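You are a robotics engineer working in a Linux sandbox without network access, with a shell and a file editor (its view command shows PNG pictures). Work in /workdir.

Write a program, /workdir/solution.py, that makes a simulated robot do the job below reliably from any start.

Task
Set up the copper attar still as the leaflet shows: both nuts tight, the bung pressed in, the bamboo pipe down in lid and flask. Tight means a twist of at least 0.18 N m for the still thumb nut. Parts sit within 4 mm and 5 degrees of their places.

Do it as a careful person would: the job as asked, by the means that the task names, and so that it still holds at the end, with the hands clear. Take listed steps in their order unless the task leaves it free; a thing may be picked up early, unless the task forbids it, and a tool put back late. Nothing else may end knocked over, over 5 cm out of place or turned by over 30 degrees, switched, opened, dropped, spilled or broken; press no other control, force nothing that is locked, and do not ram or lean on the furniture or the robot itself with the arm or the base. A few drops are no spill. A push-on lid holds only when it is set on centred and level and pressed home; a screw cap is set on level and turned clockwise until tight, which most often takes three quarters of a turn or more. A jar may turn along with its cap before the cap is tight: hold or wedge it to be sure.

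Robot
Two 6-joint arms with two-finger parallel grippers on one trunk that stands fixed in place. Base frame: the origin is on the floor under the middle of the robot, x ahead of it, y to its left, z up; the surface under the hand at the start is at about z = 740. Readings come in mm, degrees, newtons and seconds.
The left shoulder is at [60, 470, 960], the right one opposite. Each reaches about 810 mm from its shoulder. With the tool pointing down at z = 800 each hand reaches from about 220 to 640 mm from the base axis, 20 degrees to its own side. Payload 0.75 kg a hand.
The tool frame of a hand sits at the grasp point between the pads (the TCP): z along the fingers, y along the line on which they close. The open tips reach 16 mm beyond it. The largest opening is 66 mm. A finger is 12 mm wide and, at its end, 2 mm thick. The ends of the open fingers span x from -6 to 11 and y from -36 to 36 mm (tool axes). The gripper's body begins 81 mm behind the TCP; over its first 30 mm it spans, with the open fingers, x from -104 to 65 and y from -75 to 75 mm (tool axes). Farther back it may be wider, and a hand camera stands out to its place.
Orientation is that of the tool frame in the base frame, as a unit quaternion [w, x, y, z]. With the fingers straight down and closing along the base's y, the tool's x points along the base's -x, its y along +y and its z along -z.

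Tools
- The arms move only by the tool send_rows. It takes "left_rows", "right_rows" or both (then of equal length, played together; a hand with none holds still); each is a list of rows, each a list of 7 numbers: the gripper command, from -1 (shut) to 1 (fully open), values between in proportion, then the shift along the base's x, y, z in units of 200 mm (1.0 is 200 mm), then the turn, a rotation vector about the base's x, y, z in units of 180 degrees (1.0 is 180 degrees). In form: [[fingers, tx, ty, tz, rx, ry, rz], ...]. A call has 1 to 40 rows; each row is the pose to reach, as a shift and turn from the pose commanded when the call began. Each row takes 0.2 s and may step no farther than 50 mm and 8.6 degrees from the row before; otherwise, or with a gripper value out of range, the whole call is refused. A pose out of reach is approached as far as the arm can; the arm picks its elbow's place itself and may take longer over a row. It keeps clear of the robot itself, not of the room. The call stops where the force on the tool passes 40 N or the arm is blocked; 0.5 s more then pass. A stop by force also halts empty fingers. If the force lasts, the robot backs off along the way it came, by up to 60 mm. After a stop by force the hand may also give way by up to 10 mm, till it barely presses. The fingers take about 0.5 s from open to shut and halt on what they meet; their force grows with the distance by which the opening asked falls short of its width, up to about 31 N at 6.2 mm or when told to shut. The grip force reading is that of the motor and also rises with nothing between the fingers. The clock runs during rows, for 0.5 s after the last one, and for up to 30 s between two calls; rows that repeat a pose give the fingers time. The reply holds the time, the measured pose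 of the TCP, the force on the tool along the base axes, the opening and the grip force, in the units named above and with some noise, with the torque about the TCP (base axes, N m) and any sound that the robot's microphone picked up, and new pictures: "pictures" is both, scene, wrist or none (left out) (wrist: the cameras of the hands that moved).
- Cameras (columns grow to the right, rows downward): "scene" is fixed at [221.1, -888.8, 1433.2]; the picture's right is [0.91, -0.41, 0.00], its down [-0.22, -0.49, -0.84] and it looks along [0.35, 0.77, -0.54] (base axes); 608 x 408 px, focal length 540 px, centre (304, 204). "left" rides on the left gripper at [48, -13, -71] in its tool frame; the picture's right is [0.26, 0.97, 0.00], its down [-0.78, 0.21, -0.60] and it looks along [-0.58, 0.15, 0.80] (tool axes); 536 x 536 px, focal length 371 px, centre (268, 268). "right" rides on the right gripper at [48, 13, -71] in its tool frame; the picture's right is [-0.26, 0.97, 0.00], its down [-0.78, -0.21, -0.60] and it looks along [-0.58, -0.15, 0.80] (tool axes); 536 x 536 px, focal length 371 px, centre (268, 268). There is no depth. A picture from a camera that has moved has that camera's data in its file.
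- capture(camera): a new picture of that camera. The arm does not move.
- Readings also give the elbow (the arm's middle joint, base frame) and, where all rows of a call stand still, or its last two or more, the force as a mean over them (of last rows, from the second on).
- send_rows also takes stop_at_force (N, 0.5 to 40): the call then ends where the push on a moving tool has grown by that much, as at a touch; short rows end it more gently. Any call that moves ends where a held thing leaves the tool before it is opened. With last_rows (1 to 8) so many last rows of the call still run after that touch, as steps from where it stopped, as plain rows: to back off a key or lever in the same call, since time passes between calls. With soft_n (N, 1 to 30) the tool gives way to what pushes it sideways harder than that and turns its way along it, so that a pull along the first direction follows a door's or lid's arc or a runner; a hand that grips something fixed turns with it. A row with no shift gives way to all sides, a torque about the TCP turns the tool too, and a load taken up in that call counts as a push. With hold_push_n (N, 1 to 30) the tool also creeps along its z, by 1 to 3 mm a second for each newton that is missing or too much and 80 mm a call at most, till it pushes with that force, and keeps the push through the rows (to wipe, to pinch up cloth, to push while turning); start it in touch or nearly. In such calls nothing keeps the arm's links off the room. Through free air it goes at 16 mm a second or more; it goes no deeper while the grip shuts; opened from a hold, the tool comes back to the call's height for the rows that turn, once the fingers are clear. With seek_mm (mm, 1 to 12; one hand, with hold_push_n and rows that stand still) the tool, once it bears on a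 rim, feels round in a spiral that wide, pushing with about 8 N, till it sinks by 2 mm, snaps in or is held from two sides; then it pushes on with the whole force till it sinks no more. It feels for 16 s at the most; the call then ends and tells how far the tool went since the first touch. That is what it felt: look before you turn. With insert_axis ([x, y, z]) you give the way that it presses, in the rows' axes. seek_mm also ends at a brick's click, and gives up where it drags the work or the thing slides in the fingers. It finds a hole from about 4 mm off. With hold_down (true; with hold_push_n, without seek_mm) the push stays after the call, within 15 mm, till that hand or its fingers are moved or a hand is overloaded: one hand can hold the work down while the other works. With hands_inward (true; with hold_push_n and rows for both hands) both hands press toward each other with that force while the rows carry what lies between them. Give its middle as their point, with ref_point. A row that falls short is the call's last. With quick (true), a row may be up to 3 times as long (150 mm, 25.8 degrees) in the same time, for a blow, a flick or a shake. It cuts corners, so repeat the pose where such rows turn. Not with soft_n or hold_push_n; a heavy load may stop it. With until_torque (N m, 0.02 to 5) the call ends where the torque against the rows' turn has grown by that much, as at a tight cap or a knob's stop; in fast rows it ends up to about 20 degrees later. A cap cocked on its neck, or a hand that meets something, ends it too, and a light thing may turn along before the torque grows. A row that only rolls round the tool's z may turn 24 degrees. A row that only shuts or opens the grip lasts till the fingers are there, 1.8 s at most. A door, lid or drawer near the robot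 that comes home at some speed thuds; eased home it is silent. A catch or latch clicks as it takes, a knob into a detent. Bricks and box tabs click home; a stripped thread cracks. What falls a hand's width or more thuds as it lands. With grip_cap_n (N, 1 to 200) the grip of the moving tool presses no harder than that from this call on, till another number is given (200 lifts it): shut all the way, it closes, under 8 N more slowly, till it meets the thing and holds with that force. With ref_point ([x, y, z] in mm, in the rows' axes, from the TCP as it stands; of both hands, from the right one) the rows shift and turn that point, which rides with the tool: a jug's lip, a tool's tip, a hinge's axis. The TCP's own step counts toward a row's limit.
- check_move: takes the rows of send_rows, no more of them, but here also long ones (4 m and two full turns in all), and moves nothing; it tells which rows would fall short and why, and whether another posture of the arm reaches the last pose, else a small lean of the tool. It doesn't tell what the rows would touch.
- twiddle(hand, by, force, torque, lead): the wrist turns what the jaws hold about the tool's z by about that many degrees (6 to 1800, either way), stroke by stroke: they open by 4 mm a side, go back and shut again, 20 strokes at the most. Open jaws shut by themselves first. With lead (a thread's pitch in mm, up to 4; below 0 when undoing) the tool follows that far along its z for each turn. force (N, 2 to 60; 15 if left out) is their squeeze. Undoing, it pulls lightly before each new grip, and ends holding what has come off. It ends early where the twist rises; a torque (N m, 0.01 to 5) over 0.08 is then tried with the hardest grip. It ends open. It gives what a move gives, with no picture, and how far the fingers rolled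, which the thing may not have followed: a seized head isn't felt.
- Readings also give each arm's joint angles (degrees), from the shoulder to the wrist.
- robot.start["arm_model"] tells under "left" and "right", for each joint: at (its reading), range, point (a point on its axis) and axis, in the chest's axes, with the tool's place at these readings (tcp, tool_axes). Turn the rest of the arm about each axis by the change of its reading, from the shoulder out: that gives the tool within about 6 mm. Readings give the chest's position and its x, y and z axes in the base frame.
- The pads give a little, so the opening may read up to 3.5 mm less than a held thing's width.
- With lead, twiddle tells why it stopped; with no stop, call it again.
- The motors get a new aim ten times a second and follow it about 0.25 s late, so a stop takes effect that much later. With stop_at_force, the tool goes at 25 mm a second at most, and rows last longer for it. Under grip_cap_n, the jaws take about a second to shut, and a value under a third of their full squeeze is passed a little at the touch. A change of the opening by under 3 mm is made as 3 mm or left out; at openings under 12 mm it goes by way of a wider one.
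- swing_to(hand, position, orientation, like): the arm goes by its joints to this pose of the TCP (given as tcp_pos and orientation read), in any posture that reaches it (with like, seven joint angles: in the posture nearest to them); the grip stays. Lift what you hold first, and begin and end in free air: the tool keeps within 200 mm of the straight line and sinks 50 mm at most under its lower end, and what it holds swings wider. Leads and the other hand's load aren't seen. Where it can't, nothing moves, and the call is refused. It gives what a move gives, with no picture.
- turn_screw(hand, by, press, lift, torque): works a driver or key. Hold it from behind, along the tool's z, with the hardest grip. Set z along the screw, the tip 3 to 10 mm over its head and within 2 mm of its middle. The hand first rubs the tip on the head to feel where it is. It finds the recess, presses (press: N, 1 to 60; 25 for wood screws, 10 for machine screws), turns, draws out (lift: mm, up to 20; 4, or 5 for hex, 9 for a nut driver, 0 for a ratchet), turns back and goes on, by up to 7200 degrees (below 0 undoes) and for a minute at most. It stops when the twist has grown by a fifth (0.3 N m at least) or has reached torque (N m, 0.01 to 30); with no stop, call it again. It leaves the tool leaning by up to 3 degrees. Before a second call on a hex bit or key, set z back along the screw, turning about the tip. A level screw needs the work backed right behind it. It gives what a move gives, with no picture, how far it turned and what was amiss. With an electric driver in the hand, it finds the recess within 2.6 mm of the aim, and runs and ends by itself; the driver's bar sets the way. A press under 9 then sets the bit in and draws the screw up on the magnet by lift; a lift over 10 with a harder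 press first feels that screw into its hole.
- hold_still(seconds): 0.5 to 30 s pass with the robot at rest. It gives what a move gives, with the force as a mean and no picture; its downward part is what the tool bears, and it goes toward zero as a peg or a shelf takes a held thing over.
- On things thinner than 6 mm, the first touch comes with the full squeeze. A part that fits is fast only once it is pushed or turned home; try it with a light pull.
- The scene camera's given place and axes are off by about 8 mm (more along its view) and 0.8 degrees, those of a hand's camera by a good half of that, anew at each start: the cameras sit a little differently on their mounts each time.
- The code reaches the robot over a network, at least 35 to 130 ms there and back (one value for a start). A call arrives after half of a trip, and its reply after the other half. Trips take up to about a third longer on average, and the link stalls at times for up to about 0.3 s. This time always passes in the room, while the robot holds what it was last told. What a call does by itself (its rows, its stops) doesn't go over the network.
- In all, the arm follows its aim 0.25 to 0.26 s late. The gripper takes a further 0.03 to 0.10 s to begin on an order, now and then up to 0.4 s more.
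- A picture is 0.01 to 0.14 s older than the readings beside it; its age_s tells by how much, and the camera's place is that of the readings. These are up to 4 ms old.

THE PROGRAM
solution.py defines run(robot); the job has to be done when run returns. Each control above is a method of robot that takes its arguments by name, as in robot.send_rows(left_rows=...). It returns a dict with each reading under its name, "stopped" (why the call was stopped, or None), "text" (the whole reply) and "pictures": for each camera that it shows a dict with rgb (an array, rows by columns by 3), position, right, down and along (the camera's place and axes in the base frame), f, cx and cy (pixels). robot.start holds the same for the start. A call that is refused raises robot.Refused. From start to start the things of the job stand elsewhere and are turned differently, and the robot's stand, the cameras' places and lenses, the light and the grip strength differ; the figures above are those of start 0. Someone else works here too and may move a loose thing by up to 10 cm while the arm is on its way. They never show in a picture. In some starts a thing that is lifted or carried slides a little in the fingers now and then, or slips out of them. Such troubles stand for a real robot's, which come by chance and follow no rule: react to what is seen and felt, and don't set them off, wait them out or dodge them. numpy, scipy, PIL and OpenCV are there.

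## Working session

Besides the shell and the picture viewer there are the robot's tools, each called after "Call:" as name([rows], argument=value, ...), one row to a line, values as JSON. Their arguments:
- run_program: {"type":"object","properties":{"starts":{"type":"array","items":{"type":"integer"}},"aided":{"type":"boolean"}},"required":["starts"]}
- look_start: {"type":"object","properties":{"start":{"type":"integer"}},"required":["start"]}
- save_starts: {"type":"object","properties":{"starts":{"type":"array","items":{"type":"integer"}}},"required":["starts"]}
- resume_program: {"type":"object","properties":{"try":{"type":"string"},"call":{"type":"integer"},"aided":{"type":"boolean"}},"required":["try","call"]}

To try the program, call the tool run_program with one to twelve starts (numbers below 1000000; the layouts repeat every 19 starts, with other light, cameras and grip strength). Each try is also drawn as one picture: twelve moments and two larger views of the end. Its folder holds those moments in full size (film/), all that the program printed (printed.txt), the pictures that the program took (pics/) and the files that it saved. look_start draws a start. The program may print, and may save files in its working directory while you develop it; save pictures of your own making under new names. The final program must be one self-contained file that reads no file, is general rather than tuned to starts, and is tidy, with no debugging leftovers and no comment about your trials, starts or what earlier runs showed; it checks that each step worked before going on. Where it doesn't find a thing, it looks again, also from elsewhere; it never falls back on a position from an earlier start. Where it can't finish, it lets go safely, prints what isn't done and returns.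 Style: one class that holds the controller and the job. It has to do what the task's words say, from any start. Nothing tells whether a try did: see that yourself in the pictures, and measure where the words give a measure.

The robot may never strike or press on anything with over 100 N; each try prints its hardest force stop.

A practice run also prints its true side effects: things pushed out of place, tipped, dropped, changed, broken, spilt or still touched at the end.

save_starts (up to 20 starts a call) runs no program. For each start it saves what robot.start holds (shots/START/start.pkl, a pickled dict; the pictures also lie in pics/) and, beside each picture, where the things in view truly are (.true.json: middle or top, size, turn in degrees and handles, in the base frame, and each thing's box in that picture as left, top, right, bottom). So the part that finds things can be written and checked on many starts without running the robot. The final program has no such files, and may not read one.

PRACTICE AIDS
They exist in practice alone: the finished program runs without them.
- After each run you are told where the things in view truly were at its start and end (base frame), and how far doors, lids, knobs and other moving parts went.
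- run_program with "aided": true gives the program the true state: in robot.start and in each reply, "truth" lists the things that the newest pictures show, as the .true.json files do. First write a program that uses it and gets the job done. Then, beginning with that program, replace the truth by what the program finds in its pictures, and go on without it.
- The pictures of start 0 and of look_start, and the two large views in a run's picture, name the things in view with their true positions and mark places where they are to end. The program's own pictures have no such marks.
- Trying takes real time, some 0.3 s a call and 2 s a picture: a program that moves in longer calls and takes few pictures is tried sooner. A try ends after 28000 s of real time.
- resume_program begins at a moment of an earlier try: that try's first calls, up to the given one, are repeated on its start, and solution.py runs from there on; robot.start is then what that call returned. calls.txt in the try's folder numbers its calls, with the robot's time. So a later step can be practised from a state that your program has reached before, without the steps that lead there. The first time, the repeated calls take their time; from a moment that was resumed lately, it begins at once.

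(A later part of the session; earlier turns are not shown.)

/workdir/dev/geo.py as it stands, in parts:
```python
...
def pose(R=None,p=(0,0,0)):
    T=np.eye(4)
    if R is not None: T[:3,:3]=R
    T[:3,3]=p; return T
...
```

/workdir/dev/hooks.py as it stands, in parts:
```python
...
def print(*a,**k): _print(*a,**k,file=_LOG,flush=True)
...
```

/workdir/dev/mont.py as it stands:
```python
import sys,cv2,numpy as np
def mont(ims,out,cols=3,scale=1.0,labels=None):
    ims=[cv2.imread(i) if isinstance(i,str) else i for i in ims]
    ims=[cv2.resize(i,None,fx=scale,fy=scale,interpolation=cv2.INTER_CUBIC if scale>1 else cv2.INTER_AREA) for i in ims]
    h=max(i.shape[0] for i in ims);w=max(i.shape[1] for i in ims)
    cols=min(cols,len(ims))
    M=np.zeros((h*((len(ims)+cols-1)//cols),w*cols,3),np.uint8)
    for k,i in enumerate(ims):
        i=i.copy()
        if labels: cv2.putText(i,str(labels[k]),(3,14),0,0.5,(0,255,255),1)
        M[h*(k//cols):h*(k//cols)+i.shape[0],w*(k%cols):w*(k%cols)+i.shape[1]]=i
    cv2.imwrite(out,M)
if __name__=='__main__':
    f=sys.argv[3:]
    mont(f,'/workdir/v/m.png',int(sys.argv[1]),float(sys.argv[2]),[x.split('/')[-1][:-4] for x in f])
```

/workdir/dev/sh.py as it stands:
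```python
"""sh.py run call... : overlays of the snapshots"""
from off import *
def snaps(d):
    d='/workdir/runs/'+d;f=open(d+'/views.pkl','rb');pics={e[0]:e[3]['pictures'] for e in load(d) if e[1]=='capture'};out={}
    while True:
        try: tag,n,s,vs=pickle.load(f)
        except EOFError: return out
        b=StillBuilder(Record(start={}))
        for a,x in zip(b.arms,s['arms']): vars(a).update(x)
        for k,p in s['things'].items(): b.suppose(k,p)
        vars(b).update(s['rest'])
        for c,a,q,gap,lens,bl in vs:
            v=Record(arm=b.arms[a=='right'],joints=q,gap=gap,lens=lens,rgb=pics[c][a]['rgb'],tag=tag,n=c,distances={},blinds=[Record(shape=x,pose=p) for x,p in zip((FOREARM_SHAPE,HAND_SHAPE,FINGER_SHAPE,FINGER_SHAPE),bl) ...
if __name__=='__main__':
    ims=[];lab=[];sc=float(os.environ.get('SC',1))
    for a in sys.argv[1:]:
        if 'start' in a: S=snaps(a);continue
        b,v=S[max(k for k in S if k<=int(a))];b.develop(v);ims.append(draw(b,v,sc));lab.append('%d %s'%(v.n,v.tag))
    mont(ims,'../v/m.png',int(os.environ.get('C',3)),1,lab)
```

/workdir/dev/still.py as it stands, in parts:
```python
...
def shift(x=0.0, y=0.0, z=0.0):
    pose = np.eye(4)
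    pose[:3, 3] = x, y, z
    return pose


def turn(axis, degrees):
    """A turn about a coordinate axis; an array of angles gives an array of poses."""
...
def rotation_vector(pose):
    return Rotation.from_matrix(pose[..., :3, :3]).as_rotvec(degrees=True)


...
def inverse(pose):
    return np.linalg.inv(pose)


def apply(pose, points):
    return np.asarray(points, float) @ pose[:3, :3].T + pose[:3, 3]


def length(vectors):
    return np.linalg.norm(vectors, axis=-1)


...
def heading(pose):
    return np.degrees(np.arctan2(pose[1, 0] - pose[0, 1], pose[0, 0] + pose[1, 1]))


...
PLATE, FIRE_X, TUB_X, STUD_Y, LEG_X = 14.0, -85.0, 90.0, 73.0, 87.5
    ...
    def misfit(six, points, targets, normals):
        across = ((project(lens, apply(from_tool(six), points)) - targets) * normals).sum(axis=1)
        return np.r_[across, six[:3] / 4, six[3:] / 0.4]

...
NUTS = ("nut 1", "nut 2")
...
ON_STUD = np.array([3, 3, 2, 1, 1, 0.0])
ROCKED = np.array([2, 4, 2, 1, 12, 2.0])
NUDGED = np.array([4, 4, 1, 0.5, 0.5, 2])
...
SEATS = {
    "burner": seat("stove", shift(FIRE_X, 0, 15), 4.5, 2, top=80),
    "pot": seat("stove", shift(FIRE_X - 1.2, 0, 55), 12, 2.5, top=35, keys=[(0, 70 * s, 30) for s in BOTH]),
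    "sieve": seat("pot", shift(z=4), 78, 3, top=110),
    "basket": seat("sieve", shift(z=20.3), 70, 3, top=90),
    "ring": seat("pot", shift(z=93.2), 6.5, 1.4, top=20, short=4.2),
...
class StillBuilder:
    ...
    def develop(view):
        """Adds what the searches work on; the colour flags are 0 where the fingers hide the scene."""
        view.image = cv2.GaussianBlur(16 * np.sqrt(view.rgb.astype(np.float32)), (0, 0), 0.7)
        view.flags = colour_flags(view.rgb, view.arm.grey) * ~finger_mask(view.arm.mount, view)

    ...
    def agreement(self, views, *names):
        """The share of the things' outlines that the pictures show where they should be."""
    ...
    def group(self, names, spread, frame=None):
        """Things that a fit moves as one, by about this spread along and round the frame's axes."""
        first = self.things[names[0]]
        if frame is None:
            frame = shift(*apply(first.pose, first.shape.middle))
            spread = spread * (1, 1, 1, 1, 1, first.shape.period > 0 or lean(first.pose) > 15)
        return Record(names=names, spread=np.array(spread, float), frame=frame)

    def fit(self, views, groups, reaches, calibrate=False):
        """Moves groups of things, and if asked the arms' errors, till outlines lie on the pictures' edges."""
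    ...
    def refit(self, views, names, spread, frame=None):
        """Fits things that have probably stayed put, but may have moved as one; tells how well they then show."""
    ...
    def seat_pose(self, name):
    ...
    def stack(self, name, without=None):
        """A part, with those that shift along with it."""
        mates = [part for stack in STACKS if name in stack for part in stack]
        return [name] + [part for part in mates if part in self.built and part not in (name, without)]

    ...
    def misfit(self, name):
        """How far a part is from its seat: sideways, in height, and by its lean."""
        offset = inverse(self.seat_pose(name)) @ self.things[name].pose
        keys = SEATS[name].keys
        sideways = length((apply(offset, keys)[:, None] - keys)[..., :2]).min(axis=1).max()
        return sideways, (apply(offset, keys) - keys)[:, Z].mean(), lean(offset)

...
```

View /workdir/v/m.png

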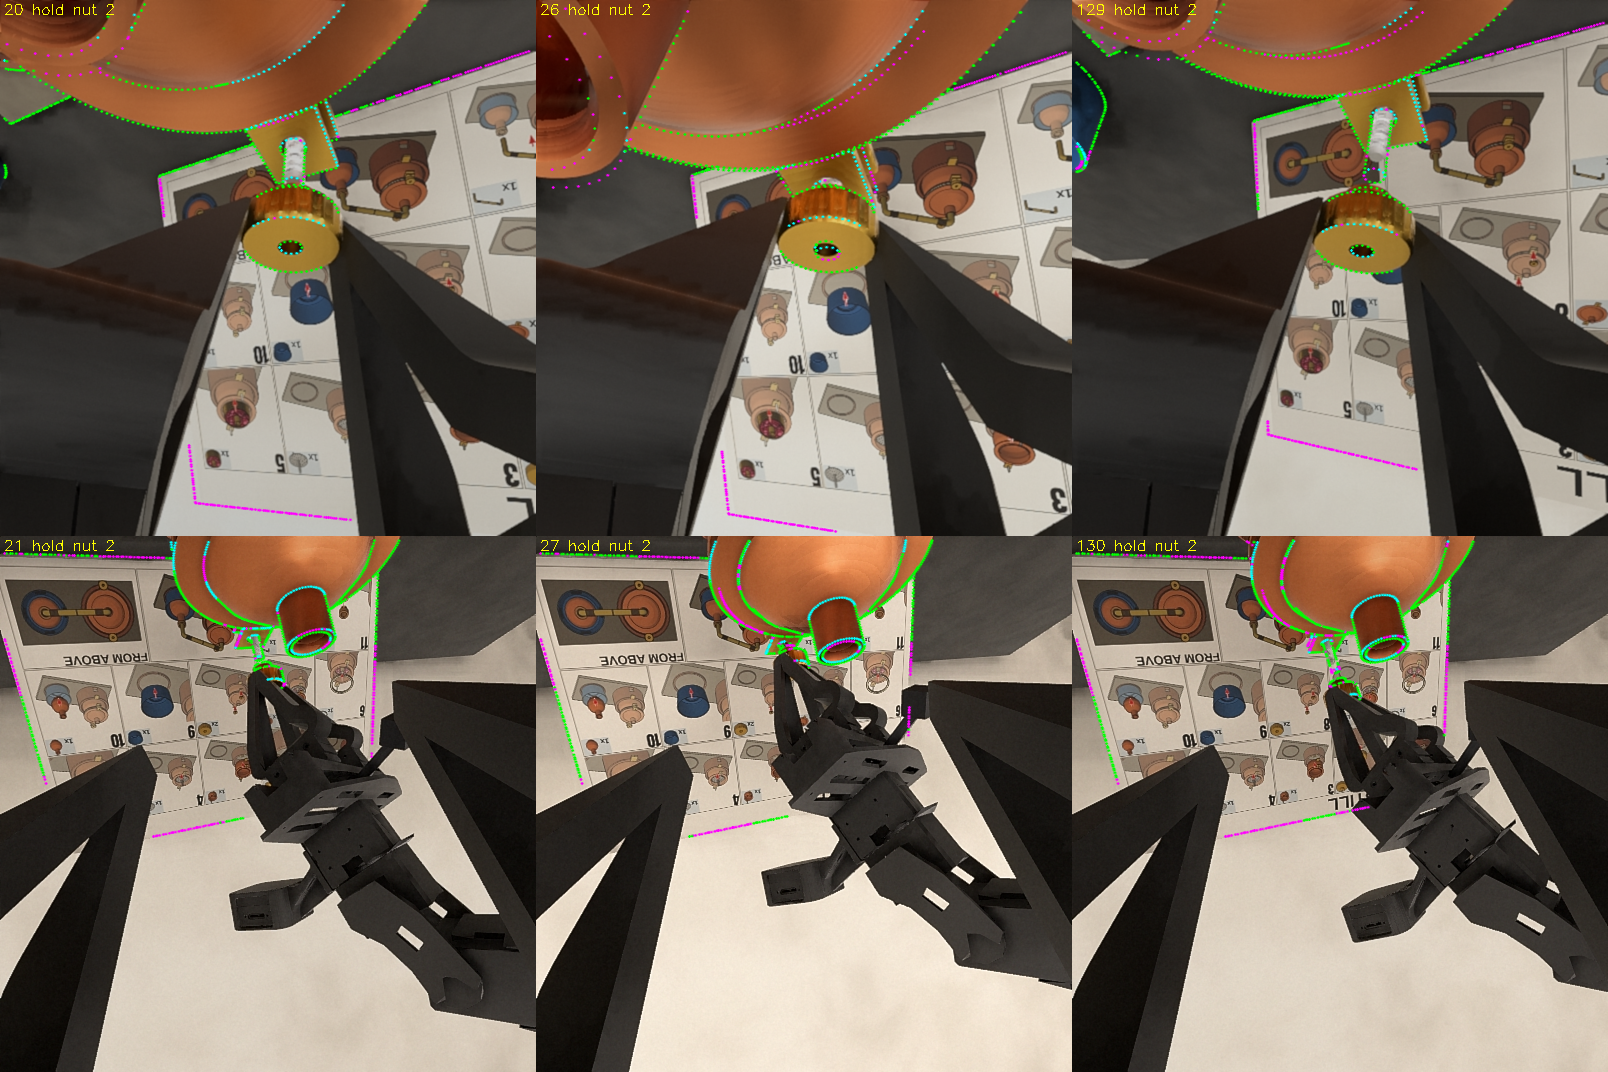

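```bash
cd /workdir; sed -n '/saved insta_ring/,/saved insta_lid/p' runs/045_start2/dev.txt | cut -c1-330;  sed -n '/saved clamp/,/saved insta_tub/p' runs/045_start2/dev.txt | sed -E 's/ +/ /g; s/ [-0-9.]+\/[0-9.]+(![0-9]+)?//g' | cut -c1-230 | tail -42
```

```text
== saved insta_ring call 252 t=471 cpu 107
  misfit 169.7 z-148.1 t0.0
 plan ring left cost 12.6 tilt 11 w 10.8 at (248,20,740) lean 0 
  confirm#254 0.85 32.6/0.9 17.3/0.1 10.3/0.3 6.8/1.3 5.7/1.4 |  confirm#260 0.89 2.8/0.7 0.3/1.5 0.2/0.3 |  gap 7.6
Setback: the ring sits too awkwardly in the fingers.
 22.6/1.4 9.8/1.9 5.2/2.0 3.6/1.2 | -0.3/1.3!2 -0.4/1.2!5 -0.6/1.1!13 |  ring [0.57, 0.84]  close#288 ring True 0.87
  misfit 214.1 z-148.5 t0.1
 plan ring left cost 12.5 tilt 9 w 10.8 at (441,244,740) lean 0 
  confirm#291 0.89 36.8/2.4 31.5/1.3 15.3/0.7 9.4/0.7 7.2/0.6 5.5/0.2 |  confirm#298 0.87 2.5/0.2 0.9/0.5 -2.0/0.7 |  gap 7.6
  pot [0.76, 0.73]  ring [0.61, 0.85]  hold#311 (-0.8,-0.2,-2.1,-0.3,-0.6,3.6)
 32.0/2.2 24.5/2.1 18.7/0.6 16.9/0.6 14.1/1.7 |  pot [0.81, 0.81]  ring [0.84, 0.81]  hold#318 (-0.8,-0.3,-1.9,-0.5,-0.5,3.5)
 11.0/2.0 10.5/1.9 9.2/1.4 6.3/1.6 6.4/2.2 8.9/0.6 | 6.7/0.7 5.1/0.6 5.0/0.5 |  pot [0.76, 0.77]  ring [0.89, 0.85]  hold#329 (-0.8,-0.5,-1.7,-0.5,-0.6,3.4)
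  misfit 0.6 z4.6 t0.5
  pot [0.56, 0.81]  ring [0.76, 0.96]  misfit 0.2 z0.6 t0.2
  inspect#339 0.99 True

== saved insta_lid call 339 t=621 cpu 131
 | 0.11 0.12 end#679 1.50 [1.2 2.5 0.5] 24.1 [483.3 29.7 905.8]
 nut 2 [0.93, 0.88] | 0.11 0.11 end#684 1.75 [1.4 2.9 1.3] 24.1 [483.1 29.6 905.7]
 | 0.07 0.10 end#688 2.00 [1.4 2.4 0.7] 24.1 [483.1 29.6 905.7]
 nut 2 [0.93, 0.9] | 0.10 0.07 end#695 2.25 [ 1.8 2.9 -1.1] 24.1 [482.7 29.4 905.5]
 | 0.08 0.12 end#699 2.50 [1.8 2.8 0.7] 24.1 [482.7 29.4 905.5]
 nut 2 [0.91, 0.91] | 0.06 0.11 end#706 2.75 [1.5 1.3 1.5] 24.5 [483. 28.8 904.3]
 | 0.05 0.12 end#710 3.00 [1.7 1.2 1.3] 24.1 [483. 28.8 904.3]
 nut 2 [0.89, 0.89] | 0.05 0.12 end#717 3.25 [ 1.3 -0.1 0.5] 24.5 [483.5 27.3 903.6]
 | 0.07 0.09 end#721 3.50 [1.4 0.3 1. ] 24.5 [483.5 27.3 903.6]
 nut 2 [0.93, 0.91] | 0.08 0.15 end#726 3.75 [1.4 1.2 1.2] 24.5 [483.3 26.9 903.5]
 | 0.08 0.13 end#730 4.00 [1.5 0.7 1.5] 24.5 [483.3 26.9 903.5]
 nut 2 [0.93, 0.91] | 0.05 0.07 end#735 4.25 [1.8 1. 1.2] 24.5 [483. 26.7 903.3]
 | 0.09 0.09 end#739 4.50 [1.7 0.6 1.1] 24.5 [483. 26.7 903.3]
 nut 2 [0.93, 0.9] | 0.09 0.11 end#744 4.75 [2.2 1.1 0.8] 24.5 [482.6 26.4 903.1]
 | 0.09 0.09 end#748 5.00 [2.1 1.8 0.2] 24.5 [482.6 26.4 903.1]
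 nut 2 [0.91, 0.9] | 0.09 0.11 0.06 end#754 5.25 [2.4 2. 1.8] 24.5 [482.2 26.3 902.9]
 | 0.13 0.08 0.04 0.07 0.05 0.11 end#762 5.50 [2.4 0.9 1.5] 24.5 [482.2 26.3 902.9]
 nut 2 [0.93, 0.91] | 0.10 0.11 0.10 0.10 0.09 0.13 end#771 5.75 [2.4 2.1 1.3] 24.5 [482. 26.1 902.8]
 | 0.10 0.10 0.07 0.10 0.11 0.13 end#779 6.00 [2.5 2.6 1.2] 24.5 [482. 26.1 902.8]
 nut 2 [0.91, 0.9] | 0.11 0.16 0.27 0.38Setback: the nut 2 isn't in the fingers.
 stove [0.82, 0.83] pot [0.38, 0.6] lid [0.47, 0.88] nut 1 [0.86, 0.87] nut 2 [0.93, 0.89] pot [-0.1 -3.3] [-0. -1.8]
 misfit 5.4 z-1.7 t0.1
 plan lid left cost 1.5 tilt 11 w 26 at (414,29,897) lean 0 
 confirm#799 0.91 | confirm#805 0.92 | | | | stove [0.88, 0.88] pot [0.59, 0.58, 0.54] lid [0.93, 0.91] nut 1 [0.63, 0.9] nut 2 [0.37, 0.87] pot [-2.1 1.1] [-0.9 2.6]
 misfit 1.6 z0.6 t0.3
 nut 2 [0.9, 0.85] | nut 2 [0.89, 0.88] | 0.19 0.41 end#848 6.25 [-0.2 0.3 0.9] 24.5 [490.2 29.4 900.2]
 nut 1 [0.88, 0.9] | nut 1 [0.94, 0.84] | 0.11 0.12 0.10 0.13 0.08 0.11 0.11 0.12 0.09 0.11 0.16 0.06 0.14 0.12 0.11 0.09 0.08 0.10 0.13 end#884 5.78 [-0.1 0.6 0.6] 24.5 [344.6 30.7 901.6]
 nut 1 [0.72, 0.89] | 0.14 0.16 0.15 0.19 0.23 0.29 0.35 0.41 end#901 6.11 [-0.1 -1.5 1. ] 24.5 [343.3 29.4 902.8]
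 stove [0.91, 0.87] pot [0.6, 0.66] lid [0.8, 0.93] nut 1 [0.85, 0.85] nut 2 [0.8, 0.84] pot [5.1 3.5] [1.5 1.7]
 misfit 7.4 z-0.2 t2.0
 plan lid left cost 1.6 tilt 16 w 26 at (418,28,897) lean 0 
 confirm#916 0.96 | confirm#922 0.97 | | | | stove [0.83, 0.81] pot [0.7, 0.78] lid [0.93, 0.91] nut 1 [0.57, 0.89] nut 2 [0.87, 0.86] pot [-3.1 2.5] [-1.8 2.6]
 misfit 5.1 z1.3 t0.6
 plan lid left cost 1.6 tilt 16 w 26 at (419,31,897) lean 0 
 confirm#980 0.96 | confirm#985 0.95 | | | | stove [0.92, 0.9] pot [0.71, 0.8] lid [0.93, 0.91] nut 1 [0.87, 0.84] nut 2 [0.46, 0.86] pot [-0.8 0.3] [-0.4 1. ]
 misfit 3.5 z1.2 t0.4
 misfit 0.5 z0.1 t0.0
 misfit 0.3 z0.1 t0.1
 misfit 2.6 z1.2 t0.2
 misfit 0.3 z0.1 t0.1

== saved insta_tub call 1022 t=1996 cpu 290
```

```bash
cd /workdir/dev; python3 - <<'E'
from sh import *
for d in ('045_start1','045_start2'):
    S=snaps(d);print(d,[k for k,(b,v) in S.items() if v.tag=='see_pot'])
E
cat off.py | head -40
```

```text
045_start1 [785, 789, 831, 835, 909, 913, 915, 919, 947, 949, 990, 992]
045_start2 [794, 797, 826, 831, 906, 911, 970, 975, 1017, 1022]
"""offline helpers: rebuild a StillBuilder and its views from a log"""
import sys,time,pickle,os,glob
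from still import *
import still;still.DEBUG=True
from logw import load
from mont import mont
NAMES={'clay stove':'stove','spirit burner':'burner','still pot':'pot','steam sieve':'sieve','petal basket':'basket','sealing ring':'ring','still lid':'lid','cooling tub':'tub','receiver flask':'flask','bamboo pipe':'pipe','still thumb nut':'nut','cork bung':'bung','nut holder':'holder','pipe holder':'rack','leaflet':'leaflet'}
def things_of(r):
    t=r.get('truth') or [];return t['things'] if isinstance(t,dict) else t
def survey_of(d,n=20):
    L=load(d);b=StillBuilder(Record(start=L[0][3]));views=[];wall={'left':[],'right':[]};tr={}
    for _,name,kw,r in L:
        for x in things_of(r):
            if x['name'] in NAMES: tr[NAMES[x['name']],tuple(np.round(np.array(x['centre'])/5))]=x
        if name=='capture':
            b.robot=Record(capture=lambda **k:r);arm=b.arms[kw['camera']=='right'];v=b.photograph(arm)
            (wall[arm.name] if lean(b.tool(arm))<133 and b.tool(arm)[2,3]>1060 else views).append(v)
            if len(views)==n: break
        elif 'left_tcp_pos' in r: b.reply=r
    for arm in b.arms: arm.mount,q=fit_mount(wall[arm.name][:3],arm.mount);arm.q=q
    return b,views,[(k[0],x) for k,x in tr.items()]
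def err(b,name,tr):
    t=b.things[name];m=apply(t.pose,[0,0,t.shape.middle[2]]);c=[x for k,x in tr if k==name.split()[0]]
    if not c: return name+'?'
    x=min(c,key=lambda x:length(m-x['centre']));p=t.shape.period
    return '%s(%.1f,%.1f%s)'%(name,*(m-x['centre'])[:2],',%.1f'%((heading(t.pose)-x['yaw']+p/2)%p-p/2) if p else ',z%.1f,t%d/%d'%(m[2]-x['centre'][2],lean(t.pose),x['tilt']) if 'nut' in name or lean(t.pose)>3 else '')
def draw(b,v,sc=1.5,names=None):
    im=cv2.resize(v.rgb[...,::-1],None,fx=sc,fy=sc,interpolation=cv2.INTER_CUBIC)
    for n in names or b.things:
        s,o,w=b.match(v,n,4)
        for (x,y),ok,rim in zip((s.pixels+.5)*sc-.5,(w>0)&(abs(o)<.8+.5*s.scale),s.rim): cv2.circle(im,(int(x*8),int(y*8)),6,((0,255,0) if rim else (255,255,0)) if ok else (255,0,255),-1,16,3)
    return im
def closeups(items,name,per=4,size=440,dots=True,also=()):
    "items: (b,view); the nearest well-seen views of a part, from different sides"
    c=[]
    for b,v in items:
        for n in b.things:
            if n.split()[0]!=name: continue
            t=b.things[n];C=b.camera(v);P=apply(inverse(C)@t.pose,t.shape.points);uv=project(v.lens,P);ok=sample(v.flags,uv[:,None])[:,0]>0;e=apply(inverse(t.pose),C[:3,3])-t.shape.middle
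            if not t.shape.period: e=np.array([length(e[:2]),0,e[2]])
```

```bash
cd /workdir/dev; SC=1 C=3 python3 sh.py 045_start2 794 906 1017 797 911 1022
```

```text
(no output)
```

View /workdir/v/m.png

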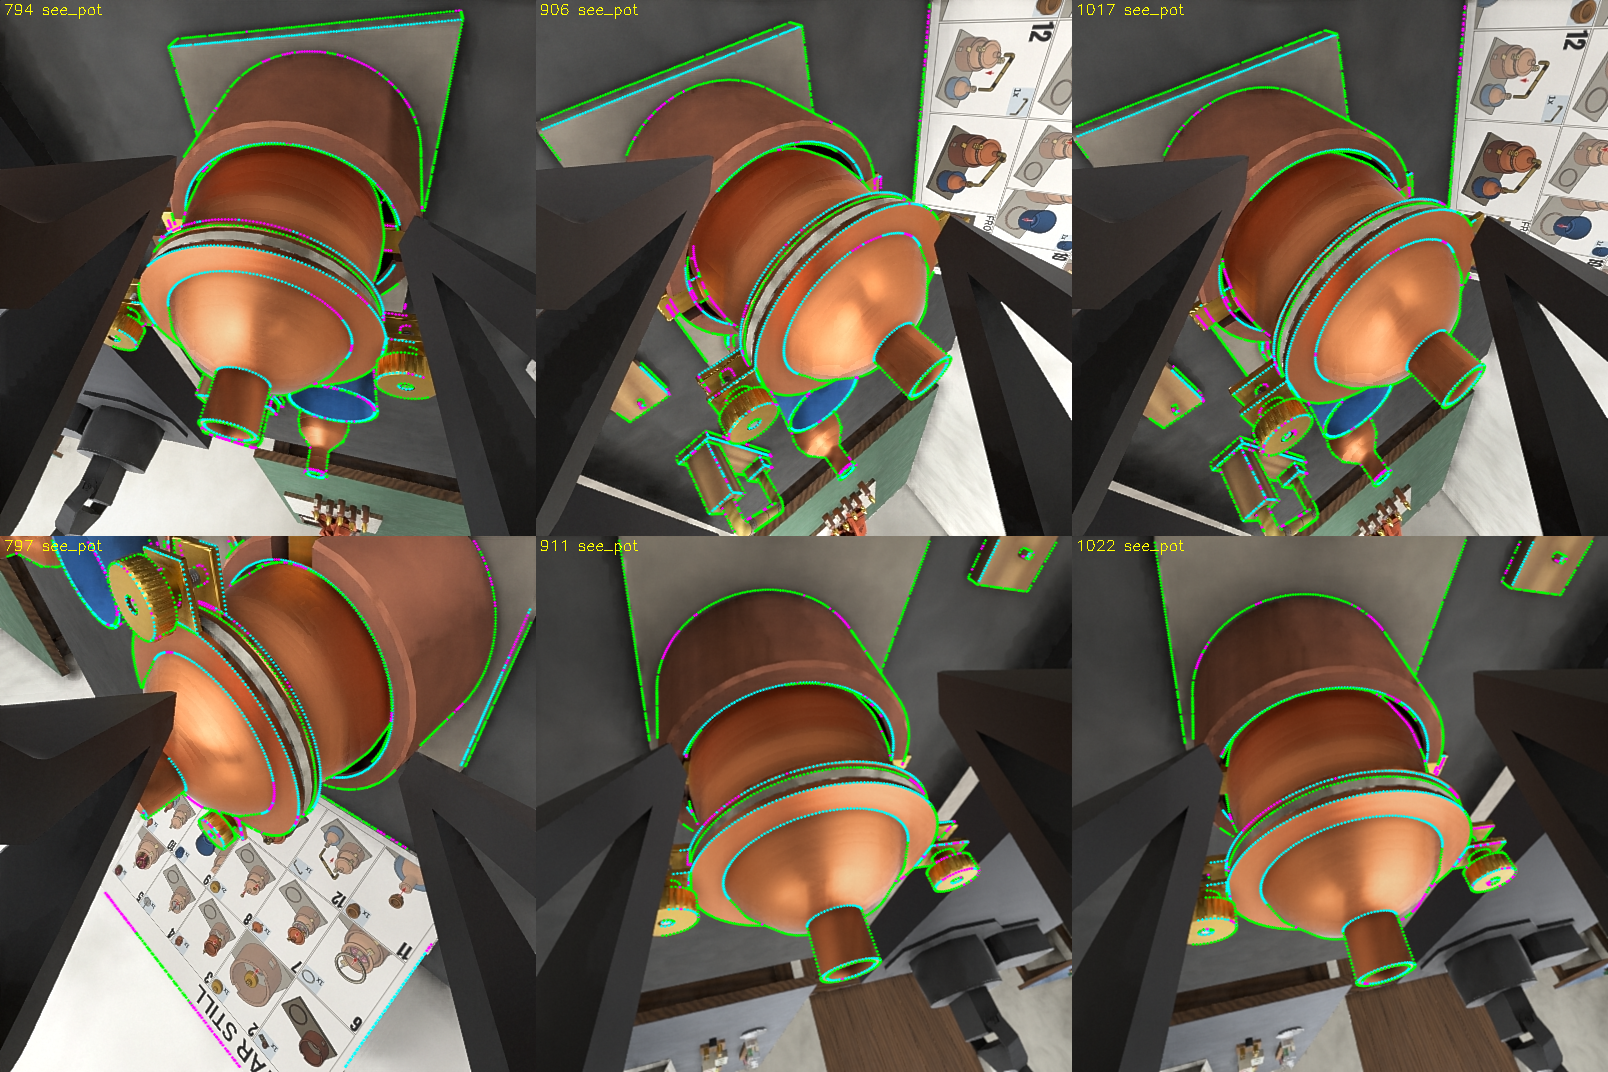

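```bash
cd /workdir/dev; cat > r2.py <<'E'
from sh import *
import still;still.DEBUG=False
f=lambda a:'('+','.join('%5.1f'%x for x in a)+')'
for d in sys.argv[1:]:
    S=snaps(d);K=[k for k,(b,v) in S.items() if v.tag=='see_pot']
    for k0,k1 in zip(K[::2],K[1::2]):
        b=S[k1][0];views=[S[k0][1],S[k1][1]]
        for v in views: b.develop(v)
        def show(tag):
            s=inverse(b.things['stove'].pose@shift(FIRE_X,0,55));P=s@b.things['pot'].pose;P=P@turn(Z,180*round(heading(P)/180))
            print(' ',tag,'lug',f(apply(P,[0,0,30])-(0,0,30)),'rot',f(rotation_vector(P)),'lid',f((s@b.things['lid'].pose)[:3,3]-(0,0,101.2)),np.round([b.agreement(views,n) for n in ('pot','lid',*NUTS)],2),f([b.misfit(n)[1] for n in NUTS]))
        print(d,k1,[v.arm.name for v in views]);show('old')
        parts=['pot','sieve','basket','ring',*NUTS,'lid'];zs={n:np.clip(b.misfit(n)[1],0,7*(n in NUTS)) for n in parts}
        seated=b.seat_pose('pot');b.things['pot'].pose=seated@turn(Z,180*round(heading(inverse(seated)@b.things['pot'].pose)/180))
        for n in parts[1:]: b.things[n].pose=b.seat_pose(n)@shift(z=zs[n])
        fr=lambda:b.things['pot'].pose@shift(z=30)
        b.refit(views,parts,ROCKED,fr());show('nom')
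        b.fit(views,[b.group(parts,ROCKED,fr())],(6,5,4,3,3));show('fit')
        b.refit(views,parts,ROCKED,fr());b.fit(views,[b.group(parts,ROCKED,fr())],(6,5,4,3,3));show('two')
E
time python3 r2.py 045_start2 045_start1
```

```text
045_start2 797 ['left', 'left']
  old lug ( -0.2, -3.4, -1.7) rot (  0.1, -0.1, -2.5) lid ( -0.0, -1.8,  1.2) [0.77 0.91 0.9  0.93] (  3.6,  2.1)
  nom lug ( -0.5, -3.4, -1.4) rot ( -0.1,  0.4, -2.6) lid (  0.1, -3.2, -1.4) [0.78 0.34 0.86 0.89] (  3.6,  2.1)
  fit lug ( -0.3, -3.3,  0.7) rot ( -0.4, -0.5, -2.5) lid ( -0.9, -2.7,  0.7) [0.86 0.7  0.41 0.4 ] (  3.6,  2.1)
  two lug ( -0.5, -3.4,  0.8) rot ( -1.0,  0.3, -2.5) lid ( -0.1, -2.2,  0.8) [0.88 0.89 0.35 0.38] (  3.6,  2.1)
045_start2 831 ['left', 'right']
  old lug ( -2.0,  0.9,  0.6) rot (  0.2,  0.2,  0.4) lid ( -0.9,  2.6,  1.5) [0.7  0.94 0.93 0.9 ] (  1.9,  0.9)
  nom lug ( -1.0,  1.1,  0.2) rot ( -0.2, -0.3,  0.2) lid ( -1.4,  1.3,  0.2) [0.83 0.6  0.88 0.9 ] (  1.9,  0.9)
  fit lug ( -0.9,  2.2,  1.3) rot ( -0.3,  0.1, -0.8) lid ( -0.7,  2.5,  1.3) [0.63 0.94 0.46 0.55] (  1.9,  0.9)
  two lug ( -1.0,  2.1,  1.5) rot ( -0.4,  0.2, -1.2) lid ( -0.8,  2.6,  1.4) [0.62 0.94 0.43 0.6 ] (  1.9,  0.9)
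045_start2 911 ['left', 'right']
  old lug (  4.3,  2.8, -0.2) rot (  1.3, -1.6, -1.1) lid (  1.5,  1.7,  1.3) [0.69 0.96 0.85 0.87] (  3.4,  1.5)
  nom lug ( -0.8,  0.3,  0.0) rot ( -0.3,  0.5, -0.2) lid ( -0.2,  0.6,  0.0) [0.55 0.65 0.44 0.52] (  3.4,  1.5)
  fit lug (  1.3,  1.0,  1.2) rot ( -0.3,  0.2, -1.2) lid (  1.6,  1.3,  1.2) [0.68 0.91 0.43 0.5 ] (  3.4,  1.5)
  two lug (  1.3,  1.0,  1.2) rot ( -0.3,  0.2, -1.1) lid (  1.6,  1.4,  1.2) [0.68 0.93 0.44 0.45] (  3.4,  1.5)
045_start2 975 ['left', 'right']
  old lug ( -2.7,  2.4,  1.3) rot (  0.1,  0.6, -2.4) lid ( -1.8,  2.6,  1.3) [0.59 0.94 0.92 0.88] (  0.4,  1.6)
  nom lug ( -1.5,  2.0,  1.3) rot ( -0.2,  0.1,  1.3) lid ( -1.4,  2.3,  1.3) [0.7  0.94 0.83 0.4 ] (  0.4,  1.6)
  fit lug ( -1.5,  2.0,  1.3) rot ( -0.2,  0.0,  1.3) lid ( -1.4,  2.3,  1.3) [0.7  0.93 0.83 0.38] (  0.4,  1.6)
  two lug ( -1.5,  2.0,  1.3) rot ( -0.2,  0.0,  1.4) lid ( -1.4,  2.3,  1.3) [0.68 0.94 0.82 0.38] (  0.4,  1.6)
045_start2 1022 ['left', 'right']
  old lug ( -0.6,  0.4,  1.2) rot ( -0.2,  0.3,  2.4) lid ( -0.4,  1.0,  1.3) [0.64 0.94 0.87 0.89] (  0.1,  1.2)
  nom lug ( -0.4,  0.2,  1.2) rot ( -0.3,  0.2,  2.3) lid ( -0.1,  0.7,  1.2) [0.66 0.92 0.8  0.51] (  0.1,  1.2)
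  fit lug ( -0.6,  0.4,  1.2) rot ( -0.3,  0.3,  2.6) lid ( -0.2,  0.7,  1.2) [0.64 0.92 0.81 0.4 ] (  0.1,  1.2)
  two lug ( -0.6,  0.4,  1.2) rot ( -0.3,  0.3,  2.6) lid ( -0.2,  0.7,  1.2) [0.63 0.93 0.81 0.42] (  0.1,  1.2)
045_start1 789 ['left', 'right']
  old lug ( -1.7,  2.5,  1.0) rot ( -0.1,  0.1, -2.0) lid ( -2.0,  4.3,  1.4) [0.77 0.91 0.9  0.91] (  0.8,  0.3)
  nom lug ( -0.8,  3.5,  1.2) rot ( -0.7, -0.4,  0.2) lid ( -1.3,  4.4,  1.2) [0.74 0.85 0.8  0.65] (  0.8,  0.3)
  fit lug ( -1.1,  3.6,  1.3) rot ( -0.5, -0.3, -1.2) lid ( -1.4,  4.2,  1.2) [0.72 0.87 0.64 0.76] (  0.8,  0.3)
  two lug ( -1.1,  3.6,  1.2) rot ( -0.5, -0.3, -1.2) lid ( -1.4,  4.2,  1.2) [0.73 0.87 0.65 0.77] (  0.8,  0.3)
045_start1 835 ['left', 'right']
  old lug ( -1.0,  1.3,  1.3) rot ( -0.5, -0.3,  0.8) lid ( -1.7,  2.0,  1.4) [0.71 0.91 0.88 0.89] ( -0.0,  0.2)
  nom lug ( -1.4,  1.0,  1.4) rot ( -0.7, -0.1,  0.6) lid ( -1.6,  1.8,  1.4) [0.72 0.9  0.7  0.79] ( -0.0,  0.2)
  fit lug ( -1.3,  1.1,  1.4) rot ( -0.6, -0.2,  0.6) lid ( -1.5,  1.8,  1.4) [0.73 0.9  0.7  0.81] (  0.0,  0.2)
  two lug ( -1.3,  1.0,  1.4) rot ( -0.6, -0.2,  0.7) lid ( -1.5,  1.8,  1.4) [0.74 0.91 0.72 0.8 ] (  0.0,  0.2)
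045_start1 913 ['left', 'right']
  old lug ( -1.2,  2.0,  1.1) rot ( -0.3,  0.2,  0.6) lid ( -1.1,  2.4,  1.0) [0.57 0.91 0.94 0.89] ( -0.6,  0.3)
  nom lug ( -0.4,  1.9,  0.9) rot ( -0.3, -0.1, -2.5) lid ( -0.6,  2.3,  0.9) [0.69 0.92 0.62 0.86] (  0.0,  0.3)
  fit lug ( -0.5,  1.8,  0.9) rot ( -0.3, -0.1, -2.5) lid ( -0.6,  2.2,  0.9) [0.69 0.93 0.61 0.85] (  0.0,  0.3)
  two lug ( -0.5,  1.8,  0.9) rot ( -0.3, -0.1, -2.5) lid ( -0.6,  2.2,  0.9) [0.69 0.92 0.62 0.88] (  0.0,  0.3)
045_start1 919 ['right', 'left']
  old lug ( -0.9,  1.8,  1.1) rot ( -0.5,  0.1, -0.0) lid ( -1.1,  2.5,  1.0) [0.65 0.9  0.92 0.91] ( -0.6,  0.4)
  nom lug ( -0.3,  1.9,  1.0) rot ( -0.3, -0.2, -2.4) lid ( -0.6,  2.3,  1.0) [0.69 0.89 0.63 0.86] (  0.0,  0.4)
  fit lug ( -0.5,  1.8,  1.0) rot ( -0.3, -0.1, -2.3) lid ( -0.6,  2.3,  1.0) [0.69 0.89 0.64 0.82] (  0.0,  0.4)
  two lug ( -0.5,  1.8,  1.0) rot ( -0.3, -0.1, -2.3) lid ( -0.7,  2.3,  1.0) [0.7  0.89 0.65 0.82] (  0.0,  0.4)
045_start1 949 ['left', 'left']
  old lug ( -0.7,  3.3,  0.8) rot (  0.2, -0.2, -1.8) lid ( -1.0,  4.2,  0.9) [0.78 0.91 0.88 0.9 ] (  0.4, -0.0)
  nom lug ( -0.6,  3.4,  0.8) rot (  0.2, -0.2, -1.7) lid ( -0.9,  3.2,  0.8) [0.77 0.8  0.9  0.67] (  0.4,  0.0)
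  fit lug ( -0.8,  3.5,  0.9) rot ( -0.2,  0.0, -2.4) lid ( -0.8,  3.7,  0.9) [0.73 0.87 0.62 0.74] (  0.4,  0.0)
  two lug ( -0.8,  3.5,  0.9) rot ( -0.3,  0.0, -2.7) lid ( -0.8,  3.8,  0.9) [0.71 0.89 0.56 0.86] (  0.4,  0.0)
045_start1 992 ['left', 'left']
  old lug (  3.3,  1.6,  6.8) rot (  0.1,-37.7, -1.0) lid (-40.2,  2.0, -8.2) [0.65 0.97 0.93 0.  ] ( -0.3, -0.0)
  nom lug (  3.3,  1.7,  6.8) rot (  0.1,-37.7, -0.9) lid (-40.2,  1.9, -8.1) [0.64 0.97 0.85 0.  ] (  0.0,  0.0)
  fit lug (  3.5,  1.7,  6.8) rot ( -0.0,-37.8, -0.9) lid (-40.1,  2.0, -8.2) [0.68 0.97 0.8  0.  ] (  0.0,  0.0)
  two lug (  3.5,  1.7,  6.8) rot ( -0.0,-37.8, -0.8) lid (-40.1,  2.0, -8.2) [0.67 0.97 0.81 0.  ] (  0.0,  0.0)
real	2m21.553s
user	2m40.079s
sys	0m3.625s
```

```bash
cd /workdir; sed -n '/saved clamp/,$p' runs/045_start1/dev.txt | sed -E 's/ +/ /g' | cut -c1-330 | sed -n '18,200p' | grep -vE "end#[0-9]+ [0-4]\.[0-9]+ "
```

```text
 | 0.08 0.09 end#741 5.06 [ 1. 3. -0.4] 25.2 [629.6 153. 902.3]
 | 0.11 0.09 0.09 0.10 0.12 end#747 5.25 [ 1.3 2.4 -0.5] 25.7 [629.6 153. 902.3]
 nut 2 [0.92, 0.9] | 0.16 0.09 0.11 0.10 0.13 end#754 5.44 [1.9 4. 2.4] 25.0 [629.3 152.7 902.1]
 | 0.12 0.08 0.08 0.08 0.05 end#760 5.64 [1.1 2.9 0.3] 25.4 [629.3 152.7 902.1]
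 | 0.11 0.08 0.09 0.11 0.11 end#766 5.83 [ 0.5 3.1 -0.1] 25.7 [629.3 152.7 902.1]
 nut 2 [0.5, 0.91] | 0.12 0.06 0.12 0.11 0.17 end#773 6.03 [2.2 3.3 2.4] 25.0 [628.4 153.7 900.7]
 | 0.19 0.30 0.32Setback: the nut 2 isn't in the fingers.
 stove [0.89, 0.87] pot [0.65, 0.6] lid [0.89, 0.88] nut 1 [0.6, 0.87] nut 2 [0.91, 0.86] pot [-1.8 2.4] [-2. 4.3]
 misfit 4.0 z1.0 t0.2
 plan lid left cost 2.0 tilt 21 w 26 at (559,157,897) lean 0 
 confirm#793 0.92 34.0/3.2 17.0/1.4 11.8/1.5 7.8/0.8 4.4/1.3 | confirm#799 0.98 3.8/0.9 1.5/2.3 -0.2/1.7 -1.3/1.0 | 1.1/0.5 1.4/7.1 4.7/7.2 3.1/3.5 7.1/4.1 8.8/0.6 | 7.9/1.9 4.9/0.8 2.1/1.9 2.3/1.6 2.1/2.3 2.5/0.8 | 2.3/2.6 1.6/1.0 1.6/1.0 1.7/0.6 1.4/2.5 1.2/2.2 1.2/2.2 1.2/2.2 1.2/0.3 | stove [0.9, 0.87] pot [0.72, 0.79] lid [
 misfit 1.8 z1.3 t0.6
 nut 2 [0.86, 0.88] 12.8/3.4 8.7/0.8 5.3/0.5 4.4/0.4 1.6/0.7 | nut 2 [0.92, 0.89] | 0.34 end#848 6.19 [-2.9 0.9 -1.4] 25.0 [626.3 154.4 900.7]
 nut 1 [0.37, 0.89] 20.3/3.3 18.2/1.2 10.1/1.1 4.1/0.9 -1.7/1.1 -1.6/1.5 2.8/0.7 2.6/1.1 2.0/1.1 -1.7/1.2 -1.6/2.3 2.7/0.4 2.7/1.6 1.2/0.6 | nut 1 [0.93, 0.91] | 0.11 0.13 0.09 0.13 0.11 0.12 0.10 0.13 0.13 0.12 0.11 0.11 0.10 0.10 0.15 0.12 0.14 0.16 0.16 end#889 5.78 [1.5 1.2 1. ] 24.4 [482. 156. 902.9]
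 nut 1 [0.71, 0.91] 1.5/0.8 | 0.14 0.18 0.14 0.19 0.21 0.22 0.37 0.48 end#904 6.11 [1.2 0.9 1.3] 24.4 [483.2 156.3 901.1]
 stove [0.9, 0.87] pot [0.75, 0.71] lid [0.89, 0.87] nut 1 [0.79, 0.91] nut 2 [0.37, 0.86] pot [-1.3 1.8] [-1.1 2.4]
 misfit 2.2 z1.1 t0.4
 misfit 4.0 z-0.6 t0.5
Setback: the nut 1 isn't down and tight.
 stove [0.9, 0.88] pot [0.79, 0.79] lid [0.89, 0.85] nut 1 [0.77, 0.89] nut 2 [0.63, 0.88] pot [-0.9 1.6] [-1.1 2.5]
 misfit 1.8 z1.1 t0.5
 nut 1 [0.84, 0.84] 19.9/3.9 8.4/3.1 2.9/0.7 0.2/1.3 | nut 1 [0.85, 0.91] -3.7/2.6 2.0/1.7 -2.7/0.9 -0.2/2.1 0.6/0.4 | 0.21 0.02 0.24 0.39 0.34 0.32 end#942 5.38 [-0.1 1. 1.2] 24.4 [483.9 157.2 900.6]
 stove [0.9, 0.88] pot [0.72, 0.76] lid [0.91, 0.88] nut 1 [0.88, 0.87] nut 2 [0.82, 0.87] pot [-0.5 3.4] [-1. 4.2]
 misfit 4.3 z0.8 t0.3
 plan lid left cost 2.0 tilt 21 w 26 at (559,156,896) lean 0 
 confirm#951 0.93 33.2/3.3 19.4/3.4 8.0/1.1 7.7/0.9 7.3/0.8 5.9/1.8 | confirm#958 0.98 0.2/2.2 -0.4/1.9 -1.7/2.2 -0.9/0.3 | 1.0/1.7 1.7/3.3 1.7/3.3 2.0/3.8 2.4/5.6 9.5/4.9 11.1/1.8 12.0/2.1 11.8/2.2 11.1/2.2 10.1/0.8 10.0/0.9 9.9/0.3 9.9/0.3 9.9/0.4 9.6/0.4 | 9.3/0.6 9.3/0.1 9.4/1.0 9.7/2.4 | 10.8/6.9!7 | stove [0.75, 0.73] pot 
 misfit 5.8 z6.8 t37.7
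 plan lid left cost 1.9 tilt 36 w 26 at (557,195,887) lean 38 
 confirm#994 0.89 36.3/4.4 19.0/1.3 11.1/1.0 8.1/0.2 5.0/0.8 | confirm#1000 0.91 3.3/0.7 0.5/0.2 |Setback: the left arm stopped: stopped in row 20 (left hand): the force on the tool passed its limit at 46 N (the readings are from after the stop); the commanded pose is now the measured one.
Not done: clamp lid, install tub, install flask, install bung, press home bung, line up flask, install pipe.
```

```bash
cd /workdir/dev; cat > r2.py <<'E'
from sh import *
import still;still.DEBUG=False
f=lambda a:'('+','.join('%5.1f'%x for x in a)+')'
for d in sys.argv[1:]:
    S=snaps(d);K=[k for k,(b,v) in S.items() if v.tag=='see_pot']
    for k0,k1 in zip(K[::2],K[1::2]):
        b=S[k1][0];views=[S[k0][1],S[k1][1]]
        for v in views: b.develop(v)
        def show(tag):
            s=inverse(b.things['stove'].pose@shift(FIRE_X,0,55));P=s@b.things['pot'].pose;P=P@turn(Z,180*round(heading(P)/180))
            n=(s@(b.things['nut 1'].pose-b.things['nut 2'].pose))[:3,3];m=(s@(b.things['nut 1'].pose+b.things['nut 2'].pose))[:2,3]/2
            print(k1,tag,'lug',f(apply(P,[0,0,30])-(0,0,30)),'rot',f(rotation_vector(P)),'lid',f((s@b.things['lid'].pose)[:3,3]-(0,0,101.2)),np.round([b.agreement(views,n) for n in ('pot','lid',*NUTS)],2),f([b.misfit(n)[1] for n in NUTS]),'nutyaw %.1f'%np.degrees(np.arctan(-n[0]/n[1])),f(m),'%.1f'%length(n))
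        seated=b.seat_pose('pot');b.things['pot'].pose=seated@turn(Z,180*round(heading(inverse(seated)@b.things['pot'].pose)/180))
        for n in ['sieve','basket','ring','lid',*NUTS]: b.things[n].pose=b.seat_pose(n)
        b.refit(views,['lid','pot','ring'],ROCKED,b.things['pot'].pose@shift(z=30))
        b.refit(views,['lid'],NUDGED)
        b.things['pot'].pose=b.things['lid'].pose@inverse(SEATS['lid'].at)
        for n in b.stack('pot')[1:]: b.things[n].pose=b.seat_pose(n)
        for n in NUTS: b.refit(views,[n],ON_STUD)
        show('new')
E
python3 r2.py 045_start2 > /tmp/a & python3 r2.py 045_start1 >/tmp/b; wait; cat /tmp/a /tmp/b
```

```text
797 new lug ( -0.4, -2.4,  1.1) rot ( -0.5,  0.3, -1.7) lid ( -0.0, -1.8,  1.1) [0.65 0.92 0.89 0.93] ( -0.0, -0.2) nutyaw -2.1 (  0.6, -3.5) 145.2
831 new lug ( -1.3,  2.1,  1.6) rot ( -0.5,  0.3,  0.2) lid ( -0.9,  2.7,  1.6) [0.59 0.94 0.94 0.9 ] ( -0.0,  0.7) nutyaw -0.4 ( -0.1,  1.3) 145.9
911 new lug (  1.3,  1.5,  1.2) rot ( -0.1,  0.2, -0.6) lid (  1.5,  1.7,  1.2) [0.64 0.96 0.87 0.89] ( -0.1,  0.8) nutyaw -1.3 (  2.3,  0.6) 145.5
975 new lug ( -1.6,  2.2,  1.3) rot ( -0.3,  0.0,  1.0) lid ( -1.6,  2.6,  1.3) [0.68 0.94 0.92 0.9 ] ( -0.1,  1.6) nutyaw 0.1 ( -0.0,  1.7) 145.5
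1022 new lug ( -0.8,  0.6,  1.3) rot ( -0.3,  0.4,  3.2) lid ( -0.4,  1.0,  1.3) [0.61 0.95 0.86 0.88] ( -0.1,  1.5) nutyaw 1.5 (  1.6, -0.0) 145.0
789 new lug ( -1.5,  3.7,  1.3) rot ( -0.5, -0.3, -1.4) lid ( -1.8,  4.4,  1.3) [0.63 0.92 0.89 0.89] (  0.0,  0.1) nutyaw -1.5 ( -1.3,  3.5) 146.3
835 new lug ( -1.5,  1.3,  1.4) rot ( -0.6, -0.2,  0.7) lid ( -1.8,  2.0,  1.4) [0.65 0.91 0.87 0.88] ( -0.2,  0.2) nutyaw 0.4 ( -1.3,  0.6) 146.3
913 new lug ( -1.0,  2.0,  0.9) rot ( -0.4, -0.0, -2.5) lid ( -1.0,  2.4,  0.9) [0.64 0.94 0.9  0.89] ( -0.4,  0.2) nutyaw -2.5 ( -0.4,  1.4) 147.5
919 new lug ( -0.8,  2.2,  1.0) rot ( -0.2, -0.2, -2.1) lid ( -0.9,  2.5,  1.0) [0.67 0.92 0.87 0.89] ( -0.1,  0.1) nutyaw -2.4 ( -0.5,  1.5) 146.7
949 new lug ( -1.1,  3.3,  0.8) rot ( -0.7,  0.0, -2.2) lid ( -1.1,  4.1,  0.7) [0.68 0.9  0.87 0.89] ( -0.7,  1.1) nutyaw -2.3 (  0.3,  3.3) 146.3
992 new lug (  3.5,  1.8,  6.7) rot (  0.1,-37.8, -1.2) lid (-40.2,  2.1, -8.3) [0.66 0.98 0.93 0.  ] ( -0.1,  0.0) nutyaw -0.8 (-41.7,  1.6) 147.2
```

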